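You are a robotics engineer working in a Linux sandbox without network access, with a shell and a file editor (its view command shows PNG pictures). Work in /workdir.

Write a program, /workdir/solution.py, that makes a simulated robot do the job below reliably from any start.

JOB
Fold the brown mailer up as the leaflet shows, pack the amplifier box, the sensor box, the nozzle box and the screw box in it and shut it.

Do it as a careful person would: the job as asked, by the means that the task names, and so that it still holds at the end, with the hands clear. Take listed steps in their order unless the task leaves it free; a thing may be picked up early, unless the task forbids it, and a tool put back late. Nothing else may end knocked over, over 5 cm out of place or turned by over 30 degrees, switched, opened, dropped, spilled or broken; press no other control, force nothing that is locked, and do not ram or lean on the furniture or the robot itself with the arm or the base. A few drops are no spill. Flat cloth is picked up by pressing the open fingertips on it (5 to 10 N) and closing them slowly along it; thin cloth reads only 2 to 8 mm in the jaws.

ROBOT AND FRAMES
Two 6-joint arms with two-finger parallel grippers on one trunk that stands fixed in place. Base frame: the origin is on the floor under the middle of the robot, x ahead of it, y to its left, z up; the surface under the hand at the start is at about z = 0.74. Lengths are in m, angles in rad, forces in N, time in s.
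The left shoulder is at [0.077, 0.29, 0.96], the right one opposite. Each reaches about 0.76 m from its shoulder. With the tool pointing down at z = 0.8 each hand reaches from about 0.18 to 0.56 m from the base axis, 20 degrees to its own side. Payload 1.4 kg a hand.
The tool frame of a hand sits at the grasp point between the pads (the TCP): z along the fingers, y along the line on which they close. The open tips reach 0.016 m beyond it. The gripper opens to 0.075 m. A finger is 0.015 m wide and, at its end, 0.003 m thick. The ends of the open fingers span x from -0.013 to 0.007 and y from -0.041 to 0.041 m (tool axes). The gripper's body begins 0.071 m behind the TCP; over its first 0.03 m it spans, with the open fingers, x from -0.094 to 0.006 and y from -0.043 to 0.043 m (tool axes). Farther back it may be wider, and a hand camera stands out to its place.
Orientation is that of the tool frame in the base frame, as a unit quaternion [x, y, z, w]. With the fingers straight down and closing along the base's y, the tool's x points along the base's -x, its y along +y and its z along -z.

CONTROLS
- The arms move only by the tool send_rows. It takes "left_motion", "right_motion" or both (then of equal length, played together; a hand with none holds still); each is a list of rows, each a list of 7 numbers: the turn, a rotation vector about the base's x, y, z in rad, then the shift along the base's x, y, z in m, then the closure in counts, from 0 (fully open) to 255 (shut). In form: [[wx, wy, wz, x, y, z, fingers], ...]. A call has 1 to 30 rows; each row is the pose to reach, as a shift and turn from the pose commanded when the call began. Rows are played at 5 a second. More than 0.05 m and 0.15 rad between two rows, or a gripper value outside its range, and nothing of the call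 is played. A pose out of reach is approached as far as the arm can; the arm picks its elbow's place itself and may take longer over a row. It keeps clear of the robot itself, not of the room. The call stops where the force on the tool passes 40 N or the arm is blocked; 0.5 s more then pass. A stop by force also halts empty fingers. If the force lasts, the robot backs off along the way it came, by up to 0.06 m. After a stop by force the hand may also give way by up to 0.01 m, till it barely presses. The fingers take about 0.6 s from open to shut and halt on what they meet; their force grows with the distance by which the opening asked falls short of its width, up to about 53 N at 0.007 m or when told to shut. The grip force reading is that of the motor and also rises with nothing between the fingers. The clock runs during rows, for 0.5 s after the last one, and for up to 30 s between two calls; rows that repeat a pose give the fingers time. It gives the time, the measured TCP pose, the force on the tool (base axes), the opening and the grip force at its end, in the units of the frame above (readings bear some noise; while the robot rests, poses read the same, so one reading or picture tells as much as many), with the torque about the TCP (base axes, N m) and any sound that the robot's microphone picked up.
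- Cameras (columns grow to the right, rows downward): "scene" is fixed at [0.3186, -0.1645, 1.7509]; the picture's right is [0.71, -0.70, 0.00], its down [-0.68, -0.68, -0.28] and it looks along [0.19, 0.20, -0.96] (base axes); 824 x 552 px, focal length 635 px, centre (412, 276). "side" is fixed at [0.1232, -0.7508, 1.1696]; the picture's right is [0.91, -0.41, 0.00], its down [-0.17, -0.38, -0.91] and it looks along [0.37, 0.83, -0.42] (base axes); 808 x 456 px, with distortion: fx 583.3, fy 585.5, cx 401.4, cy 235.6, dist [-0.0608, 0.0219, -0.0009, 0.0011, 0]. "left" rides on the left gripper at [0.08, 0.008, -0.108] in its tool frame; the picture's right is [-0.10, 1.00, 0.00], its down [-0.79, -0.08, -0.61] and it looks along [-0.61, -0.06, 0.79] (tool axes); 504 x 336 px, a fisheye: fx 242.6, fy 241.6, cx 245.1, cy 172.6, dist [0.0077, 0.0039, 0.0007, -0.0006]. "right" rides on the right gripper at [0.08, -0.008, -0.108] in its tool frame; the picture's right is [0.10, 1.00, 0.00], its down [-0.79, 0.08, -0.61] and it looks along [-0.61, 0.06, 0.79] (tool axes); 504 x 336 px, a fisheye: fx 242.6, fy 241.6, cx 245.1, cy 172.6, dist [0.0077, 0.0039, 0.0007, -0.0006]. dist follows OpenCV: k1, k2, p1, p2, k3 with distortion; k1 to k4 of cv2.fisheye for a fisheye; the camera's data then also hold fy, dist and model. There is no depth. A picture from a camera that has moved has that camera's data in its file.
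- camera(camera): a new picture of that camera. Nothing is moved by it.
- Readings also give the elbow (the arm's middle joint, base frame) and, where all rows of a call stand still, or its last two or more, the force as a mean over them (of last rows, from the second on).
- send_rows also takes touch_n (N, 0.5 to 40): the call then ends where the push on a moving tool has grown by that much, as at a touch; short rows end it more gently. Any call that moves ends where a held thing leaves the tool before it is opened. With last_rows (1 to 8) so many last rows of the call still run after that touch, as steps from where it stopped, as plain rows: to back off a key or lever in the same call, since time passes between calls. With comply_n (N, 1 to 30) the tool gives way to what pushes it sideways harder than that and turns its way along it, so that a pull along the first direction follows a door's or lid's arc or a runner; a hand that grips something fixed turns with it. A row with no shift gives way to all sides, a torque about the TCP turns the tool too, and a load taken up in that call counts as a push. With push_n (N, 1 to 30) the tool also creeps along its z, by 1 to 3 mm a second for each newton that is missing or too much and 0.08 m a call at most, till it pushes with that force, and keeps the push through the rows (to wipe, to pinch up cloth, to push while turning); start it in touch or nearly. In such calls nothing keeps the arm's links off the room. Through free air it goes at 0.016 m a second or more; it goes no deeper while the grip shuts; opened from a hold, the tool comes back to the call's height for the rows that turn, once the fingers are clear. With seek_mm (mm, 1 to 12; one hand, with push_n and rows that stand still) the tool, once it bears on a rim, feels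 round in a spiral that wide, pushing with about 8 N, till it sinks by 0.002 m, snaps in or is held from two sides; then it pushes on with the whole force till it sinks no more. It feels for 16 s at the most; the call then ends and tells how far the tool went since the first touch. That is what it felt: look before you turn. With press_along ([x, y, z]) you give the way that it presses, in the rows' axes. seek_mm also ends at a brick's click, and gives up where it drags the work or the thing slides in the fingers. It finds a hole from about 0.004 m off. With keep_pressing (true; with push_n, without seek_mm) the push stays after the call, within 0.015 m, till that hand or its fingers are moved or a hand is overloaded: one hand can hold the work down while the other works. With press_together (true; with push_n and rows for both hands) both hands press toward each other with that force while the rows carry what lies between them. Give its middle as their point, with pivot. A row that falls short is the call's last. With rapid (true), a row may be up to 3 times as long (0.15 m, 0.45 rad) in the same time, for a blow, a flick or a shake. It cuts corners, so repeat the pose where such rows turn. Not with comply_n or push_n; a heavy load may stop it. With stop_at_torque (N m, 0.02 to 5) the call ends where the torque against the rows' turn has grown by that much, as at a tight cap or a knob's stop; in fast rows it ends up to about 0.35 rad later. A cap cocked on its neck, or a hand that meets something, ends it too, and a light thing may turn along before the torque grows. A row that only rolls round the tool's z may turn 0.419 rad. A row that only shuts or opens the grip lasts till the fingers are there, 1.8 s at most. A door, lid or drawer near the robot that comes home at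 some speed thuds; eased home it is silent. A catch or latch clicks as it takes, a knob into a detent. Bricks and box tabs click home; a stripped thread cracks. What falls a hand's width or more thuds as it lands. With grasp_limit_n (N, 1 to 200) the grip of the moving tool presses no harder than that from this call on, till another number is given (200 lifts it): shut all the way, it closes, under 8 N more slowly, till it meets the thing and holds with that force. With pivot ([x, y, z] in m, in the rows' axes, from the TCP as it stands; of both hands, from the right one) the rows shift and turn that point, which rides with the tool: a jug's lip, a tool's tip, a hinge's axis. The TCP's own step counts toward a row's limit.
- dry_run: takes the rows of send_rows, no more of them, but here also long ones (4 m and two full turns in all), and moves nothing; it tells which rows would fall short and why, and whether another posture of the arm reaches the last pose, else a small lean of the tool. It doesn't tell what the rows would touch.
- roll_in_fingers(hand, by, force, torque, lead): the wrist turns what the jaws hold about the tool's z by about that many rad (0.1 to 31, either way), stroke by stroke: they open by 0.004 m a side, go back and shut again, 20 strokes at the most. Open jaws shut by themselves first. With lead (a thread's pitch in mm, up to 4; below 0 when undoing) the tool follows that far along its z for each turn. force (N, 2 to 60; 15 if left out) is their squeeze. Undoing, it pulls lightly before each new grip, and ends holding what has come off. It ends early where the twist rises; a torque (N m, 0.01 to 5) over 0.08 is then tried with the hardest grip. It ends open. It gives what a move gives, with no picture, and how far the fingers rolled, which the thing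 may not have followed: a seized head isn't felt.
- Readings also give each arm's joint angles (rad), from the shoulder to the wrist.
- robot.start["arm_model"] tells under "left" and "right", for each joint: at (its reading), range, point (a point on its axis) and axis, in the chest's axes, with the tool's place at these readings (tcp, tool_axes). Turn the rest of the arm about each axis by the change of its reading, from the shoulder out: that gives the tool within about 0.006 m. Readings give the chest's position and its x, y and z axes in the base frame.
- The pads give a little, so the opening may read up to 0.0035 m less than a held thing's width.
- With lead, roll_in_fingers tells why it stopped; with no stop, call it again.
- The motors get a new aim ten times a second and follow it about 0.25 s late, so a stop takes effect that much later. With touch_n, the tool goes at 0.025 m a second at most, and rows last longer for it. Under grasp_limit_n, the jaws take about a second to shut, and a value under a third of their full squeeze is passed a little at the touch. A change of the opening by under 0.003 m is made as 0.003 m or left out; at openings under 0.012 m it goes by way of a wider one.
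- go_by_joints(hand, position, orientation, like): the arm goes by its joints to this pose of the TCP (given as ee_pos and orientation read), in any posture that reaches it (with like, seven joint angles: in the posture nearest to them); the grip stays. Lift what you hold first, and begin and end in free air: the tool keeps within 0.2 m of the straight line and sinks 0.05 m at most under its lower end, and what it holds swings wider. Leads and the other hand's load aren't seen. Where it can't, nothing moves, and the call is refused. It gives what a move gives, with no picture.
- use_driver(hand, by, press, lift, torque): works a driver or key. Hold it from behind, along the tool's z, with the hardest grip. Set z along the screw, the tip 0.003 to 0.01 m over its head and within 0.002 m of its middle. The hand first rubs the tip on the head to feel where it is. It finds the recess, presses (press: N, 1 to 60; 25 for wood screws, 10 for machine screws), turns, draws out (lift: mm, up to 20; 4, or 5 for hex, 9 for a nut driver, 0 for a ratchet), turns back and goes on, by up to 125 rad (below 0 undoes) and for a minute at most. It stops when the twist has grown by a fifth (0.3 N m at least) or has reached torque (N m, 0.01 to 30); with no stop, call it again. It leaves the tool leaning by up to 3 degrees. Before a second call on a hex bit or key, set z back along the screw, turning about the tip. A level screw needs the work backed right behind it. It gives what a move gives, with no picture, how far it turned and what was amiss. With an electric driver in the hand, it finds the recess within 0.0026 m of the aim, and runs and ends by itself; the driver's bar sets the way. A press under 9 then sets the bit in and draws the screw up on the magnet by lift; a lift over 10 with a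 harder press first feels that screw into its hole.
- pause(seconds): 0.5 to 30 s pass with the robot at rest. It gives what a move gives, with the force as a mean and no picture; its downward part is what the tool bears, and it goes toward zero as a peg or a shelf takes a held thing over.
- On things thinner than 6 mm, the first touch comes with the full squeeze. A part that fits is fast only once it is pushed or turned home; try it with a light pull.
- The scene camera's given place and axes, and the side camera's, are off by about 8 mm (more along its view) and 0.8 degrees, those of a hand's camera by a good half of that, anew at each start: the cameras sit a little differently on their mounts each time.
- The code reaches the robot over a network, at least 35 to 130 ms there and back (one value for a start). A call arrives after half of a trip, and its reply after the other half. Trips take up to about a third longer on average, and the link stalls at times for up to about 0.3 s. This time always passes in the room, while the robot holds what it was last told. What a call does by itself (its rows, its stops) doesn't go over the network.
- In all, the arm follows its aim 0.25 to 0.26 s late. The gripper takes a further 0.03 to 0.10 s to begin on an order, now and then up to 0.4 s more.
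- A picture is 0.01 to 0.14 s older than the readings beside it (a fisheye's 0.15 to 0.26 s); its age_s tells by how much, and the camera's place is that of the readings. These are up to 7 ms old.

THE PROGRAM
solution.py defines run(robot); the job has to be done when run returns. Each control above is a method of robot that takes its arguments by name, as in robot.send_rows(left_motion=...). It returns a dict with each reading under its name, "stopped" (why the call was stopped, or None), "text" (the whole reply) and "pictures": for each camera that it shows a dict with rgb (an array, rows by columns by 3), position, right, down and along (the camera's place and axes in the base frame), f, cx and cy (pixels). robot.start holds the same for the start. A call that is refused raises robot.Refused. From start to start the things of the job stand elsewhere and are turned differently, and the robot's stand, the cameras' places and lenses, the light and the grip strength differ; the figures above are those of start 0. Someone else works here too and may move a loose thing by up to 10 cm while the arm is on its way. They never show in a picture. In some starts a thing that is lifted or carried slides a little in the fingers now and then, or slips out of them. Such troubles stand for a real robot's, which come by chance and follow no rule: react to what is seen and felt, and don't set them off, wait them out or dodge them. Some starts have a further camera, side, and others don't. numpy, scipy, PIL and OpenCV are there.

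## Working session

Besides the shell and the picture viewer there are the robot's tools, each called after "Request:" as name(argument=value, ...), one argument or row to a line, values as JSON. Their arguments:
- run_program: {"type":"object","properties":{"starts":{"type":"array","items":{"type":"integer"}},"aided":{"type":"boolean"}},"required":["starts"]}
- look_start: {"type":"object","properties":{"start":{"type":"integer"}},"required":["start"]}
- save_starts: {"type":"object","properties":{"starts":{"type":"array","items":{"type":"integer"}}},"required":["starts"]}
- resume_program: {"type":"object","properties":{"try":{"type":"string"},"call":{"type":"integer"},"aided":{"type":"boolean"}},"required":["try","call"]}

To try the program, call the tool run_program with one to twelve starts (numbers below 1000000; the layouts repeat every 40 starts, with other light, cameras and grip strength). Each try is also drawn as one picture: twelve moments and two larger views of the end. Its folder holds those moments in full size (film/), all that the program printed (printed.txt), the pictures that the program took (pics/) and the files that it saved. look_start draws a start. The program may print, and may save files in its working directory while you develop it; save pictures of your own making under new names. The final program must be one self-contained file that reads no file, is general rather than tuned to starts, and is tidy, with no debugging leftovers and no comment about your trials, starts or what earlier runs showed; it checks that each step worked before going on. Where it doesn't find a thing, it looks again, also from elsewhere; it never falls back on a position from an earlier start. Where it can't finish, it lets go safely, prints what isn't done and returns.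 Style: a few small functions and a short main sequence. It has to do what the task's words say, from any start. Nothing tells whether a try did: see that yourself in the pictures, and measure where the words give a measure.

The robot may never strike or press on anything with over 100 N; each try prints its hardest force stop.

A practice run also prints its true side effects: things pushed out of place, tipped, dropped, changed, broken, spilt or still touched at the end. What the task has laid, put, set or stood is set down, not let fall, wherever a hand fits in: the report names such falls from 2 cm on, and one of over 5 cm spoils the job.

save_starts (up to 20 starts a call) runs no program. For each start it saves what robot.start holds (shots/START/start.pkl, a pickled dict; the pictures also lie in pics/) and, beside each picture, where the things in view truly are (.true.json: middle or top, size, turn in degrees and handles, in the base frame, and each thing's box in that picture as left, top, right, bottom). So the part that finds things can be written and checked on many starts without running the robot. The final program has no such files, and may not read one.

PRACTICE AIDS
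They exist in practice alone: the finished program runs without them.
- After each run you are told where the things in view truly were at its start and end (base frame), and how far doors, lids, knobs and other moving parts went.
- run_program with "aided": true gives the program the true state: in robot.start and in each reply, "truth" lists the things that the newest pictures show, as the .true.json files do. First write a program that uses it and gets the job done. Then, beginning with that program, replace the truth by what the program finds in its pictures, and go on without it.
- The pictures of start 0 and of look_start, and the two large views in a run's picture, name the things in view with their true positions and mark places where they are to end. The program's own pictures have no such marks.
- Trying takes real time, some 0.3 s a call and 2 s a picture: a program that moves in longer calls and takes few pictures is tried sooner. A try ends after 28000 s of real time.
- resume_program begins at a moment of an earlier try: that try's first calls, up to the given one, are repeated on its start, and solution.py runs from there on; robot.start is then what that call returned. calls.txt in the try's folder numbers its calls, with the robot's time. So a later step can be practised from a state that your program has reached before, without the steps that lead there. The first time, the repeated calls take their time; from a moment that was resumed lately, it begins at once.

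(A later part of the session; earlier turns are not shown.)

```bash
cd /workdir && cat exp.py && cat src/dev.py && cat src/a_math.py src/b_arm.py src/c_vision.py
```

```text
import traceback,time
UNTIL=99
def run(robot):
    t0=time.time(); k=-1; steps=list(STEPS.values())
    try:
        if 'CKPT' in globals():
            H,X=load(robot); eye,m,first=X['eye'],X['m'],min(8,X['stage'])
        else:
            H=Hands(Spy(robot)); view,blank=calibrate(H); eye=Eye(H,view,blank); m=Mailer(blank); first=0
            print('table',eye.table[0]/MM)
        for k in range(first,min(UNTIL,len(steps))):
            save(H,str(k),eye=eye,m=m,stage=k); print('====',k,steps[k].__name__,'t %.0f real %.0f'%(H.robot.time,time.time()-t0))
            m=steps[k](H,eye,m)
        save(H,str(k+1),eye=eye,m=m,stage=k+1); say('END',re.sub(r' [LR]\w+=\S+','',LOG[-2])[:200])
    except Exception as e:
        print(traceback.format_exc()); say('FAILED',k,repr(e)[:200])
    finally:
        flush(); say('real %.0f'%(time.time()-t0),'troubles',[l[18:].split(' at ')[0]+':'+l.split('>')[-1][:60] for l in LOG if l.startswith('TROUBLE')])
# ---- dev only
import pickle, base64, zlib
np.set_printoptions(precision=1, suppress=True, linewidth=200)
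class Spy:
    def __init__(s, robot, n=0):
        s.r, s.n, s.start, s.Refused, s.T, s.log, s.last = robot, n, robot.start, robot.Refused, {}, [], robot.start
        s.time = 0; s.note(robot.start); s.cams=set(robot.start.get('pictures') or ['side'])|{'scene','left','right'}
    def note(s, r):
        for t in r.get('truth', []): s.T[t['name'].replace('brown mailer ', '')] = dict(t, n=s.n)
    def __getattr__(s, k):
        def f(**a):
            s.n += 1
            r = getattr(s.r, k)(**a); s.note(r)
            if 'left_force' in r: s.last = r
            s.time = r.get('time_s', s.time)
            if r.get('stopped'): print('  STOP', s.n, k, r['stopped'][:75])
            odd = [l for l in r['text'].split('\n') if k != 'camera' and not l.startswith(('left_', 'right_', 'chest', 'time_s', 'left joints', 'right joints', 'stops so far', 'stopped in'))]
            if odd: print('  TXT', s.n, odd)
            return r
        return f
SHORT = {'front wall':'F','back wall':'B','lid':'lid','tuck flap':'flap'}
for _s in ('left','right'):
    for _a,_b in (('front ear','fe'),('back ear','be'),('outer wall','o'),('wall top','t'),('inner wall','i'),('lid wing','w')): SHORT[_s+' '+_a]=_s[0].upper()+_b
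def true_mailer(spy):
    b = spy.T['brown mailer']; return flat(*b['centre'][:2], np.radians(b['yaw'] + 90))
def report(H, label='', M=None, arms=()):
    spy = H.robot; b = spy.T.get('brown mailer')
    s = ' '.join((f"{SHORT[k]}={t['now']:.1f}" if label.startswith('press') and SHORT[k][1:] in 'oti' else f"{SHORT[k]}={t['now']:.0f}") + ('' if t['n'] == spy.n else '?') for k, t in spy.T.items() if k in SHORT and abs(t['now']) > .6)
    print(f'[{spy.n}] {label}:', s, '|', b and (b['centre'], b['yaw'] + 90, b['tilt']))
    for a in arms:
        print('     ', a.name, 'tip', apply(inverse(M), a.true_pose()[:3, 3]) / MM, 'goal', apply(inverse(M), a.goal[:3, 3]) / MM, 'F', a.force @ M[:3, :3], 'w %.1f' % (a.width / MM), 'g %.1f' % spy.last[a.name+'_finger_force'], 'rot %.1f' % np.degrees(gap(a.goal, a.true_pose())[1]))
def snap(H, *names):
    k = H.robot.n
    for n in names:
        p = H.picture(n); cv2.imwrite(f's{k:03d}_{n}.jpg', p['rgb'][..., ::-1], [cv2.IMWRITE_JPEG_QUALITY, 95])
LOG=[]; LOOKS_LOG=[]; say=print
def print(*a):
    LOG.append(' '.join(map(str,a)))
def flush():
    open('log.txt','w').write('\n'.join(LOG)+'\n'); pickle.dump(LOOKS_LOG,open('looks.pkl','wb'))
def save(H, name, **extra):
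    if 'eye' in extra: extra['eye']={k:v for k,v in extra['eye'].__dict__.items() if k!='hands'}
    if 'm' in extra: extra['m']=(extra['m'].place,extra['m'].angles)
    d = dict(n=H.robot.n, arms=[a.__dict__ for a in H.both], extra=extra, T=H.robot.T)
    pickle.dump(d, open(f'ck_{name}.pkl', 'wb')); print('checkpoint', name, H.robot.n)
def load(robot):
    d = min((pickle.loads(zlib.decompress(base64.b64decode(c))) for c in CKPT), key=lambda d: sum(
        np.linalg.norm((a['reading']@inverse(TO_TIP))[:3,3]-robot.start[a['name']+'_ee_pos']) for a in d['arms']))
    H = Hands.__new__(Hands); H.robot = Spy(robot, d['n']); H.clicks = 0; H.robot.T = d['T']
    H.both = tuple(Arm.__new__(Arm) for _ in range(2)); H.left, H.right = H.both
    for a, x in zip(H.both, d['arms']): a.push = SLACK; a.lapsed = False; a.lost = True; a.bearing = FINGERTIPS; a.way_out = []; a.__dict__.update(x); a.limits[ELBOW,0]=LEAST_BEND; a.base=a.base if a.base.ndim==2 else pose(p=a.base)
    X=d['extra']
    if 'eye' in X: e=Eye.__new__(Eye); e.__dict__.update(X['eye']); e.hands=H; X['eye']=e; X['m']=Mailer(*X['m'])
    return H, X
def trace(H, M, cuts, cams=(), minlen=4):
    """Split the next long moves at these waypoint numbers and report."""
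    def move(paths, **k):
        n = max(map(len, paths.values()))
        if n < minlen: return Hands.move(H, paths, **k)
        cs = [0] + [c for c in cuts if c < n] + [n]
        for a, b in zip(cs, cs[1:]):
            r = Hands.move(H, {arm: p[a:b] or [arm.goal] for arm, p in paths.items()}, **k)
            if cams: snap(H, *cams)
            report(H, 'wp%d' % b, M, list(paths))
            if r: return r
    H.move = move
def untrace(H): H.__dict__.pop('move', None)
KEYS = {'F':'front','B':'back','lid':'lid','flap':'flap'}
for _s,_g in (('L',1),('R',-1)):
    for _a,_b in (('fe','front ear'),('be','back ear'),('o','outer'),('t','top'),('i','inner'),('w','wing')): KEYS[_s+_a]=(_b,_g)
def truth(H, *cams):
    snap(H, *(cams or ('scene','side'))); spy=H.robot
    return Mailer(true_mailer(spy), {KEYS[SHORT[k]]: t['now'] for k, t in spy.T.items() if k in SHORT})
def dbg(H,label,cams=('side',),arms=()):
    if 'brown mailer' not in H.robot.T: return print(label,[(a.name,(a.true_pose()[:3,3]-a.goal[:3,3])/MM,round(a.width/MM,1),round(H.robot.last[a.name+'_finger_force'])) for a in H.both if a.push.any()])
    snap(H,*[c if c in H.robot.cams else 'scene' for c in cams]); report(H,label,true_mailer(H.robot),[a for a in H.both if np.linalg.norm(a.push)>0 or a in arms])
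def res(H,a,label):
    print('   ',H.robot.n,a.name,label,'miss',(a.true_pose()[:3,3]-a.goal[:3,3])/MM,'dq',np.round(np.degrees(a.goal_joints-a.offset-a.joints),2).tolist(),'lead',np.round(np.degrees(a.lead),1).tolist(),'w %.1f g %.1f'%(a.width/MM,H.robot.last[a.name+'_finger_force']))
NAMES={v:k for k,v in KEYS.items()}
def dbg_look(eye,view,card,place,shapes,share,m,arm):
    H=eye.hands; spy=H.robot
    LOOKS_LOG.append(dict(n=spy.n,place=place,shapes=shapes,joints=[a.joints for a in H.both],got=(m.place,m.angles),T=dict(spy.T),t=spy.time,cam=view.T,arm=arm and arm.name))
    if arm or share<0.9:
        im=view.rgb[...,::-1].copy(); c,_=cv2.findContours(cover(view,m.solids()),cv2.RETR_LIST,cv2.CHAIN_APPROX_NONE); cv2.drawContours(im,c,-1,(0,255,0),1)
        cv2.imwrite(f'l{spy.n:03d}.jpg',np.hstack([im,np.dstack([np.uint8(127+127*card)]*3)]))
    out=f'[{spy.n}] SEE{"-"+arm.name if arm else ""} q{share:.2f} {m.place[:2,3]/MM} {np.degrees(yaw_of(m.place)):.1f}'
    if 'brown mailer' in spy.T:
        t=true_mailer(spy); out+=f' err {(m.place[:2,3]-t[:2,3])/MM} {np.degrees(wrap(yaw_of(m.place)-yaw_of(t))):.1f}'
    ta={KEYS[SHORT[k]]: t for k, t in spy.T.items() if k in SHORT}
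    for k,a in m.angles.items():
        t=ta.get(k)
        if k!='floor' and (abs(a)>8 or (t and abs(t['now'])>8)): out+=f" {NAMES[k]}={a:.0f}"+(f"/{t['now']:.0f}"+'?'*(t['n']<spy.n-4*bool(arm)) if t else '')
    print(out+box_report(H))

def dbg_shots(H,seen,shots,blank,fit):
    spy=H.robot; t=true_mailer(spy) if 'brown mailer' in spy.T else None
    pickle.dump(dict(seen={a.name:v for a,v in seen.items()},arms=[a.__dict__ for a in H.both],blank=blank,fit=fit,true=t),open('cal.pkl','wb'))
    for a in H.both:
        e=np.array([(fit@c@inverse(a.lens))[:3,3]-a.forward(q+a.offset)[:3,3] for q,c in seen[a]])/MM
        print('cal',a.name,len(seen[a]),'/',len(shots[a]),'rms',np.sqrt((e**2).mean(0)),'max %.1f'%np.abs(e).max(),np.degrees(a.offset))
def box_report(H):
    spy=H.robot; out=''
    if 'brown mailer' not in spy.T: return out
    M=true_mailer(spy)
    for k,t in spy.T.items():
        if k.endswith(' box'):
            p=apply(inverse(M),t['centre'])/MM
            if abs(p[0])<70 and abs(p[1])<100: out+=f" {k[:3]}({p[0]:.0f},{p[1]:.0f},{p[2]:.0f},{np.degrees(wrap(np.radians(t['yaw'])-yaw_of(M),np.pi)):.0f},t{t['tilt']})"
    return out
"""Fold a roll-end mailer with two arms, pack four small boxes in it and shut it.

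Poses are 4x4 matrices. A hand's pose is that of the point between its fingertips.
The mailer's frame lies under the middle of its floor: u toward the lid, v to the left, z up.
"""
import re
from contextlib import suppress
from functools import lru_cache, partial, reduce
from itertools import islice, product

import cv2
import numpy as np
from scipy.ndimage import map_coordinates
from scipy.optimize import least_squares
from scipy.spatial.transform import Rotation

TABLE = 0.74
CARD = 0.003
TIP = 0.016
MM = 0.001
OPEN, SHUT = 0.075, 0.0
SIDES = {"left": 1, "right": -1}


class Failed(Exception):
    """A step could not be done."""


class Stopped(Failed):
    """A move ended before its goal."""


class OutOfReach(Stopped):
    """The arm could not follow its path."""


def check(condition, trouble):
    if not condition:
        raise Failed(trouble)


# ---------------------------------------------------------------- geometry

def unit(v):
    return np.asarray(v, float) / np.linalg.norm(v)


def turn(w):
    return cv2.Rodrigues(np.asarray(w, float))[0]


def turn_of(R):
    return Rotation.from_matrix(R).as_rotvec()


def pose(R=np.eye(3), p=(0, 0, 0)):
    T = np.eye(4)
    T[:3, :3], T[:3, 3] = R, p
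    return T


def inverse(T):
    return pose(T[:3, :3].T, -T[:3, :3].T @ T[:3, 3])


def apply(T, points):
    return np.asarray(points, float) @ T[:3, :3].T + T[:3, 3]


def shifted(T, by):
    return pose(T[:3, :3], T[:3, 3] + by)


def flat(x, y, yaw):
    """The pose of a thing that lies on the table."""
    return pose(turn([0, 0, yaw]), [x, y, TABLE])


def yaw_of(T):
    return np.arctan2(T[1, 0], T[0, 0])


def wrap(angle, period=2 * np.pi):
    return (angle + period / 2) % period - period / 2


def about(point, axis, angle):
    R = turn(unit(axis) * angle)
    return pose(R, point - R @ np.asarray(point, float))


def between(A, B, t):
    R = turn(t * turn_of(B[:3, :3] @ A[:3, :3].T)) @ A[:3, :3]
    return pose(R, A[:3, 3] + t * (B[:3, 3] - A[:3, 3]))


def gap(A, B):
    """Distance and angle between two poses."""
    return np.linalg.norm(B[:3, 3] - A[:3, 3]), np.linalg.norm(turn_of(B[:3, :3] @ A[:3, :3].T))


def square(R):
    u, _, v = np.linalg.svd(np.asarray(R, float))
    return u @ v


def attitude(yaw=0, lean=0, toward=0):
    """Fingers down with the camera on the robot's side, turned by yaw, then leant so that
    they point toward the given bearing. All in degrees."""
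    yaw, lean, toward = np.radians([yaw, lean, toward])
    down = np.diag([-1.0, 1, -1])
    return turn(lean * np.array([np.sin(toward), -np.cos(toward), 0])) @ turn([0, 0, yaw]) @ down


# ---------------------------------------------------------------- arms

JOINTS = [0, 1, 3, 4, 5, 6]
ELBOW, LEAST_BEND = 2, 0.38
STIFFNESS = np.array([78.0, 75, 65, 11, 11, 10])
SLACK = np.zeros(3)
OUT_OF_REACH = "out of reach"
TO_TIP = pose(p=[0, 0, TIP])
FINGERTIPS, PALM = np.zeros(3), MM * np.array([6, 0, -87])
CUBE = np.array(list(product((-1, 1), repeat=3)))
HAND = [MM * np.array([(x, side * y, z) for x, y, z in corners for side in (1, -1)]) for corners in (
    [(-10, 45, 4), (10, 45, 4), (-105, 55, -65), (15, 55, -65), (-105, 55, -130), (15, 55, -130)],
    [(0, 28, -105), (108, 28, -105), (0, 28, -165), (108, 28, -165)],
    [(x, 60, z) for x in (-125, 35) for z in (-120, -225)])]


class Arm:
    """One arm: its kinematics, what is known of its errors, and what it was last told."""

    def __init__(self, name, start):
        model, chest = start["arm_model"][name], np.array(start["chest position"])
        self.name, self.side = name, SIDES[name]
        self.home = np.array(model["at"])[JOINTS]
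        self.limits = np.array(model["range"])[JOINTS]
        self.limits[ELBOW, 0] = LEAST_BEND
        self.points = np.array(model["point"])[JOINTS] + chest
        self.axes = np.array([unit(model["axis"][j]) for j in JOINTS])
        self.tool = pose(square(np.transpose(model["tool_axes"])), model["tcp"] + chest) @ TO_TIP
        self.offset, self.base = np.zeros(6), np.eye(4)
        self.friction = np.radians([0.2, 0.78, 0.45, 0.4, 0.45, 0.35])
        self.mount = self.lens = None
        self.lost, self.lapsed, self.bearing, self.way_out = True, False, FINGERTIPS, []
        self.read(start)
        self.opening = self.width
        self.rebase()

    def read(self, reply):
        n = self.name
        self.reading = pose(Rotation.from_quat(reply[n + "_orientation"]).as_matrix(),
                            reply[n + "_ee_pos"]) @ TO_TIP
        self.joints = self.invert(self.reading, np.array(reply[n + "_joint angles"])[JOINTS], -np.inf, np.inf)[0]
        self.width, self.grip = reply[n + "_gripper_width"], reply[n + "_finger_force"]
        self.force = np.array(reply.get(n + "_mean force", reply[n + "_force"]))

    def rebase(self):
        """Take the place where the arm is for the one it was told to go to."""
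        self.aim, self.lead, self.push = self.reading, np.zeros(6), SLACK
        self.goal_joints = self.joints + self.offset
        self.goal = self.true_pose()

    def state(self):
        return self.goal, self.opening, self.push

    def chain(self, q):
        """The tips' pose, and each joint's axis and a point on it."""
        R, t, axes, points = np.eye(3), np.zeros(3), [], []
        for axis, point, angle in zip(self.axes, self.points, q - self.home):
            axes.append(R @ axis)
            points.append(R @ point + t)
            r = turn(axis * angle)
            t, R = t + R @ (point - r @ point), R @ r
        return pose(R, t) @ self.tool, np.array(axes), np.array(points)

    def forward(self, q):
        return self.base @ self.chain(q)[0]

    def true_pose(self):
        return self.forward(self.joints + self.offset)

    def solids(self):
        """Convex bodies that hold the arm as it stands."""
        tips, _, points = self.chain(self.joints + self.offset)
        joints = points[1:5, None] + 0.045 * CUBE
        links = [np.r_[a, b] for a, b in zip(joints, joints[1:])]
        return [apply(self.base, solid) for solid in links + [apply(tips, part) for part in HAND]]

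    def solve(self, T, *seeds):
        """Joint angles for a true pose, and by how much they miss it."""
        low, high = (self.limits + self.offset[:, None] + [0.02, -0.02]).T
        best = None, np.inf
        for q in seeds or (self.goal_joints, self.home):
            if best[1] > MM:
                found = self.invert(inverse(self.base) @ T, q, low, high)
                best = found if found[1] < 0.8 * best[1] else best
        return best

    def invert(self, T, q, low, high):
        for _ in range(40):
            now, axes, points = self.chain(q)
            error = np.r_[T[:3, 3] - now[:3, 3], 0.1 * turn_of(T[:3, :3] @ now[:3, :3].T)]
            if np.linalg.norm(error) < 5e-5:
                break
            J = np.r_[np.cross(axes, now[:3, 3] - points).T, 0.1 * axes.T]
            for _ in range(2):
                step = J.T @ np.linalg.solve(J @ J.T + 2e-5 * np.eye(6), error)
                J = J * ~(((q <= low) & (step < 0)) | ((q >= high) & (step > 0)))
            new = np.clip(q + step * min(1, 0.4 / (np.abs(step).max() + 1e-9)), low, high)
            if np.abs(new - q).max() < 1e-4:
                break
            q = new
        return q, np.linalg.norm(error)

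    def order(self, q, push=SLACK):
        """The pose to command so that the soft joints come to q and the tips push as asked."""
        self.lead = np.clip(self.lead + 3 * (q - self.goal_joints), -self.friction, self.friction)
        self.goal_joints, self.push = q, push
        tips, axes, points = self.chain(q)
        told = q - self.offset + self.lead + np.cross(axes, apply(tips, self.bearing) - points) @ push / STIFFNESS
        return self.chain(np.clip(told, *(self.limits + [0.004, -0.004]).T))[0]


def row_between(start, T, opening):
    shift = (T @ inverse(TO_TIP))[:3, 3] - (start @ inverse(TO_TIP))[:3, 3]
    counts = np.clip(255 * (1 - opening / OPEN), 0, 255)
    return [*map(float, turn_of(T[:3, :3] @ start[:3, :3].T)), *map(float, shift), float(counts)]


class Hands:
    """Moves both arms along paths of true poses."""

    def __init__(self, robot):
        self.robot = robot
        self.left, self.right = (Arm(name, robot.start) for name in SIDES)
        self.both = self.left, self.right
        self.clicks = 0

    def other(self, arm):
        return self.right if arm is self.left else self.left

    def call(self, control, **arguments):
        try:
            reply = getattr(self.robot, control)(**arguments)
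        except self.robot.Refused as refusal:
            raise Failed(str(refusal)) from refusal
        for arm in self.both:
            arm.read(reply)
        self.clicks += reply["text"].count("click")
        return reply

    def pause(self, seconds=0.5):
        self.call("pause", seconds=seconds)

    def picture(self, name):
        return self.robot.camera(camera=name)["pictures"][name]

    def jump(self, arm, T):
        """Go to a pose by the joints; this also makes the commanded pose known."""
        q, _ = arm.solve(T)
        aim = arm.order(q)
        tcp = aim @ inverse(TO_TIP)
        reply = self.call("go_by_joints", hand=arm.name, position=tcp[:3, 3].tolist(),
                          orientation=Rotation.from_matrix(tcp[:3, :3]).as_quat().tolist(),
                          like=np.insert(q - arm.offset, 2, 0).tolist())
        arm.aim, arm.goal, arm.lost = aim, T, bool(reply["stopped"])
        if arm.lost:
            arm.rebase()
            raise Stopped(reply["stopped"])

    def travel(self, paths, speed=0.2, **options):
        """Move briskly through free air, by the joints where the straight way is barred.
        An arm whose commanded pose was lost at a stop gets it anew."""
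        ends = {arm: reduce(waypoint, path, arm.state()) for arm, path in paths.items()}
        try:
            self.move(paths, speed=speed, spin=0.7, **options)
        except OutOfReach:
            for arm, (T, _, _) in ends.items():
                self.jump(arm, T)
            self.move({arm: [end] for arm, end in ends.items()}, **options)
        for arm in paths:
            if arm.lost:
                self.jump(arm, arm.goal)

    def move(self, paths, speed=0.12, spin=0.55, **options):
        """paths maps arms to lists of waypoints. A waypoint is a pose, an opening, a push, or a
        tuple of such; what it leaves out stays. The arms pass their waypoints together."""
        steps = {arm: [] for arm in paths}
        last = {arm: arm.state() for arm in paths}
        for i in range(max(map(len, paths.values()))):
            ahead, count = {}, 1
            for arm, path in paths.items():
                ahead[arm] = waypoint(last[arm], path[i]) if i < len(path) else last[arm]
                (A, a, f), (B, b, g) = last[arm], ahead[arm]
                distance, angle = gap(A, B)
                count = max(count, 5 * distance / speed, 5 * angle / spin, abs(b - a) / 0.02,
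                            np.linalg.norm(g - f) / 4)
            count = int(np.ceil(count - 1e-6))
            for arm in paths:
                (A, a, f), (B, b, g) = last[arm], ahead[arm]
                steps[arm] += [(between(A, B, t), a + (b - a) * t, f + (g - f) * t)
                               for t in np.arange(1, count + 1) / count]
            last = ahead
        self.play(steps, **options)

    def play(self, steps, carrying=False, **options):
        """Send the steps as rows. An idle arm that lost its push at a stop gets it back. A mere jolt
        stops a hand that presses down hard, so the rows go on after two such stops."""
        rows = [{arm: (arm.order(arm.solve(T)[0], push), opening) for arm, (T, opening, push) in zip(steps, step)}
                for step in zip(*steps.values())]
        for arm in steps:
            arm.goal, arm.lapsed = steps[arm][-1][0], False
        jolts = 0
        while rows:
            held = {arm: (arm.order(arm.goal_joints, arm.push), arm.opening) for arm in self.both if arm.lapsed}
            rows = [held | row for row in rows]
            rows = short_rows([{arm: (arm.aim, arm.opening) for arm in rows[0]}] + rows)
            batch = rows[:30]
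            reply = self.call("send_rows", **options, **{
                arm.name + "_motion": [row_between(arm.aim, *row[arm]) for row in batch] for arm in batch[0]})
            stopped, short = reply["stopped"], reply["text"].partition(OUT_OF_REACH)[2]
            row = re.search(r"row (\d+)", stopped or short)
            done = min(int(row[1]), len(batch)) if row else len(batch)
            for arm, (aim, opening) in batch[done - 1].items():
                arm.aim, arm.opening, arm.lapsed = aim, opening, False
            for arm in self.both:
                if stopped or f"{arm.name} hand {OUT_OF_REACH}" in reply["text"]:
                    arm.aim, arm.lost, arm.lapsed = arm.reading, True, arm not in steps and arm.push.any()
            jolted = stopped and any(f"{arm.name} hand" in stopped and arm.push[2] < -10 for arm in self.both)
            jolts += bool(jolted)
            harmless = not stopped or jolted and jolts <= 2 or "left the tool" in stopped and not carrying
            if shortfall(short) > 0.015 or not harmless:
                for arm in steps:
                    if arm.aim is arm.reading:
                        arm.rebase()
                    else:
                        arm.goal = arm.true_pose()
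                raise Stopped(stopped) if stopped else OutOfReach("a pose is out of reach")
            rows = rows[done:] or rows[-1:] * bool(stopped)


def shortfall(text):
    miss = re.search(r"short by ([\d.]+) m and ([\d.]+) rad", text)
    return float(miss[1]) + 0.1 * float(miss[2]) if miss else np.inf if text else 0


def short_rows(rows):
    """The rows after the first, with more put in where the steps are too long."""
    out = []
    for last, row in zip(rows, rows[1:]):
        parts = max(int(np.ceil(max(d / 0.042, a / 0.14, 1e-6))) for d, a in (gap(last[arm][0], row[arm][0]) for arm in row))
        out += [{arm: (between(last[arm][0], T, k / parts), opening) for arm, (T, opening) in row.items()}
                for k in range(1, parts + 1)]
    return out


def waypoint(last, item):
    state = list(last)
    for part in item if isinstance(item, tuple) else (item,):
        state[(1, 2, 0)[np.ndim(part)]] = part
    return tuple(state)


# ---------------------------------------------------------------- cameras

class View:
    """A picture with its camera's lens and pose."""

    def __init__(self, data, T=None):
        self.data, self.rgb = data, data["rgb"]
        self.given = pose(square(np.c_[data["right"], data["down"], data["along"]]), data["position"])
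        self.T = self.given if T is None else T
        colour = self.rgb.astype(np.float32) + 8
        self.grey = cv2.GaussianBlur(colour.mean(2), (0, 0), 0.6)
        self.brown = cv2.GaussianBlur((colour[..., 0] - colour[..., 2]) / colour.sum(2), (0, 0), 0.7)

    def project(self, points, T=None):
        x, y, z = np.moveaxis(apply(inverse(self.T if T is None else T), points), -1, 0)
        d = self.data
        if d.get("model") == "fisheye":
            r = np.hypot(x, y) + 1e-12
            angle = np.arctan2(r, z)
            scale = angle * np.polyval(np.r_[d["dist"][::-1], 1], angle ** 2) / r
            a, b = x * scale, y * scale
        else:
            a, b = x / np.maximum(z, 0.01), y / np.maximum(z, 0.01)
            if "dist" in d:
                k1, k2, p1, p2, k3 = d["dist"]
                r2 = np.minimum(a * a + b * b, 2)
                scale = np.polyval([k3, k2, k1, 1], r2)
                a, b = (a * scale + 2 * p1 * a * b + p2 * (r2 + 2 * a * a),
                        b * scale + p1 * (r2 + 2 * b * b) + 2 * p2 * a * b)
        return np.stack([d["cx"] + d["f"] * a, d["cy"] + d.get("fy", d["f"]) * b], -1)

    def inside(self, pixels, border=3):
        height, width = self.grey.shape
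        return ((pixels > border) & (pixels < [width - border, height - border])).all(-1)

    def sample(self, image, pixels):
        return map_coordinates(image, [pixels[..., 1] - 0.5, pixels[..., 0] - 0.5], order=1, mode="nearest")

    def plan(self, image, xs, ys, z=TABLE):
        """The picture as seen from straight above, on a level plane: rows are x, columns y."""
        x, y = np.meshgrid(xs, ys, indexing="ij")
        pixels = (self.project(np.stack([x, y, np.full_like(x, z)], -1)) - 0.5).astype(np.float32)
        return cv2.remap(image, pixels[..., 0], pixels[..., 1], cv2.INTER_LINEAR)


def nudge(T, x):
    return pose(turn(x[:3]) @ T[:3, :3], T[:3, 3] + x[3:])


# ---------------------------------------------------------------- the flat blank

HALF_OUTLINE = MM * np.array([
    (-101.5, 0), (-104, 6.5), (-111.7, 9.5), (-111.7, 90), (-110, 90), (-108, 116), (-94, 140.5),
    (-61, 140.5), (-57, 136), (-57, 91.5), (-55.3, 91.5), (-55.3, 152.5), (-51.5, 153),
    (-48.8, 214.5), (-37, 214.5), (-37, 217.5), (-21, 217.5), (-21, 214.5), (21, 214.5),
    (21, 217.5), (37, 217.5), (37, 214.5), (48.8, 214.5), (51.5, 153), (55.3, 152.5),
    (55.3, 91.5), (57, 91.5), (57, 136), (61, 140.5), (94, 140.5), (108, 116), (110, 90),
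    (112, 90), (112, 83), (114.5, 83), (117, 94), (122, 104), (131, 114), (143, 123), (159, 132),
    (194, 132), (209.5, 84.5), (217, 83), (217, 78.5), (250, 78.5), (263.5, 73), (270, 58), (270, 0)])
OUTLINE = np.r_[HALF_OUTLINE, HALF_OUTLINE[-2:0:-1] * [1, -1]]


def within(polygon, point):
    """How far a point lies inside a polygon; below zero outside."""
    return cv2.pointPolygonTest(np.float32(polygon / MM), tuple(map(float, point / MM)), True) * MM


def rim_points(polygon, step=0.004):
    """Points along a polygon's longer sides, with their outward normals."""
    found = []
    for a, b in zip(polygon, np.roll(polygon, -1, 0)):
        length, along = np.linalg.norm(b - a), unit(b - a)
        normal = np.array([-along[1], along[0]])
        if length > 0.012:
            found += [np.r_[a + along * t, normal] for t in np.arange(0.003, length - 0.002, step)]
    found = np.array([f for f in found if within(polygon, f[:2] + 0.006 * f[2:]) < -0.003])
    return found[:, :2], found[:, 2:]


RIM, RIM_NORMALS = rim_points(OUTLINE)


def rim_hits(view, camera, reach):
    """Where brown ends near the blank's outline, for a camera pose in the blank's frame."""
    facing = ((camera[:2, 3] - RIM) * RIM_NORMALS).sum(1) > 0
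    points = np.c_[RIM, np.where(facing, 0.0005, CARD)]
    pixels = view.project(points, camera)
    out = np.c_[RIM_NORMALS, np.zeros(len(RIM))] * MM
    along = view.project(points + np.cross(out, [0, 0, 1]), camera) - pixels
    normals = along[:, ::-1] * [1, -1] / np.linalg.norm(along, axis=1)[:, None]
    normals *= np.sign((normals * (view.project(points + out, camera) - pixels)).sum(1))[:, None]
    offsets = np.arange(-reach - 2, reach + 2.01, 0.25)
    line = pixels[:, None] + normals[:, None] * offsets[None, :, None]
    brown, grey = view.sample(view.brown, line), view.sample(view.grey, line)
    fall = (brown[:, :-16] - brown[:, 16:] > 0.07) & (grey[:, 16:] > 0.6 * grey[:, :-16])
    slope = (brown[:, 5:-11] - brown[:, 11:-5]) * fall
    good = (slope.max(1) > 0) & view.inside(pixels)
    hits = pixels + normals * offsets[slope.argmax(1) + 8][:, None]
    return points[good], hits[good], normals[good]


def fit_outline(view, camera, place, size, reaches):
    """Fit the numbers x so that the outline, seen from place(camera, x), lies on the picture's.
    Returns the camera's pose in the blank's frame and how many points agree."""
    for reach in reaches:
        points, hits, normals = rim_hits(view, camera, reach)
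        if len(points) < 30:
            return camera, 0
        fit = least_squares(lambda x: ((view.project(points, place(camera, x)) - hits) * normals).sum(1),
                            np.zeros(size), loss="cauchy", f_scale=max(0.5, reach / 5), x_scale="jac")
        camera = place(camera, fit.x)
    return camera, int((np.abs(fit.fun) < 1).sum())


def slide(camera, x):
    return pose(turn([0, 0, x[2]]), [x[0], x[1], 0]) @ camera


def find_blank(view):
    """The flat blank's pose in a picture from above, or None."""
    cell, half = 0.004, 72
    xs, ys = np.arange(-0.15, 1.0, cell), np.arange(-0.7, 0.7, cell)
    bright = view.grey > 0.45 * np.median(view.grey[view.grey > np.percentile(view.grey, 50)])
    table = np.percentile(view.plan(view.brown, np.arange(0.35, 0.6, cell), np.arange(-0.35, 0.35, cell)), 25)
    brown = view.plan(np.float32(np.clip((view.brown - table - 0.11) / 0.05, -1, 1) * bright), xs, ys)
    best = -np.inf, None
    for yaw in np.radians(np.arange(0, 360, 4)):
        shape = np.zeros((2 * half + 1,) * 2, np.float32)
        corners = OUTLINE @ turn([0, 0, yaw])[:2, :2].T / cell + half
        cv2.fillPoly(shape, [np.int32(np.round(corners[:, ::-1]))], 1)
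        shape = 2 * shape - cv2.dilate(shape, np.ones((13, 13)))
        _, score, _, (j, i) = cv2.minMaxLoc(cv2.matchTemplate(brown, shape, cv2.TM_CCORR))
        if score > best[0]:
            best = score, flat(xs[i + half], ys[j + half], yaw)
    camera, agree = fit_outline(view, inverse(best[1]) @ view.T, slide, 3, (10, 6, 4))
    return view.T @ inverse(camera) if agree > 60 else None
```

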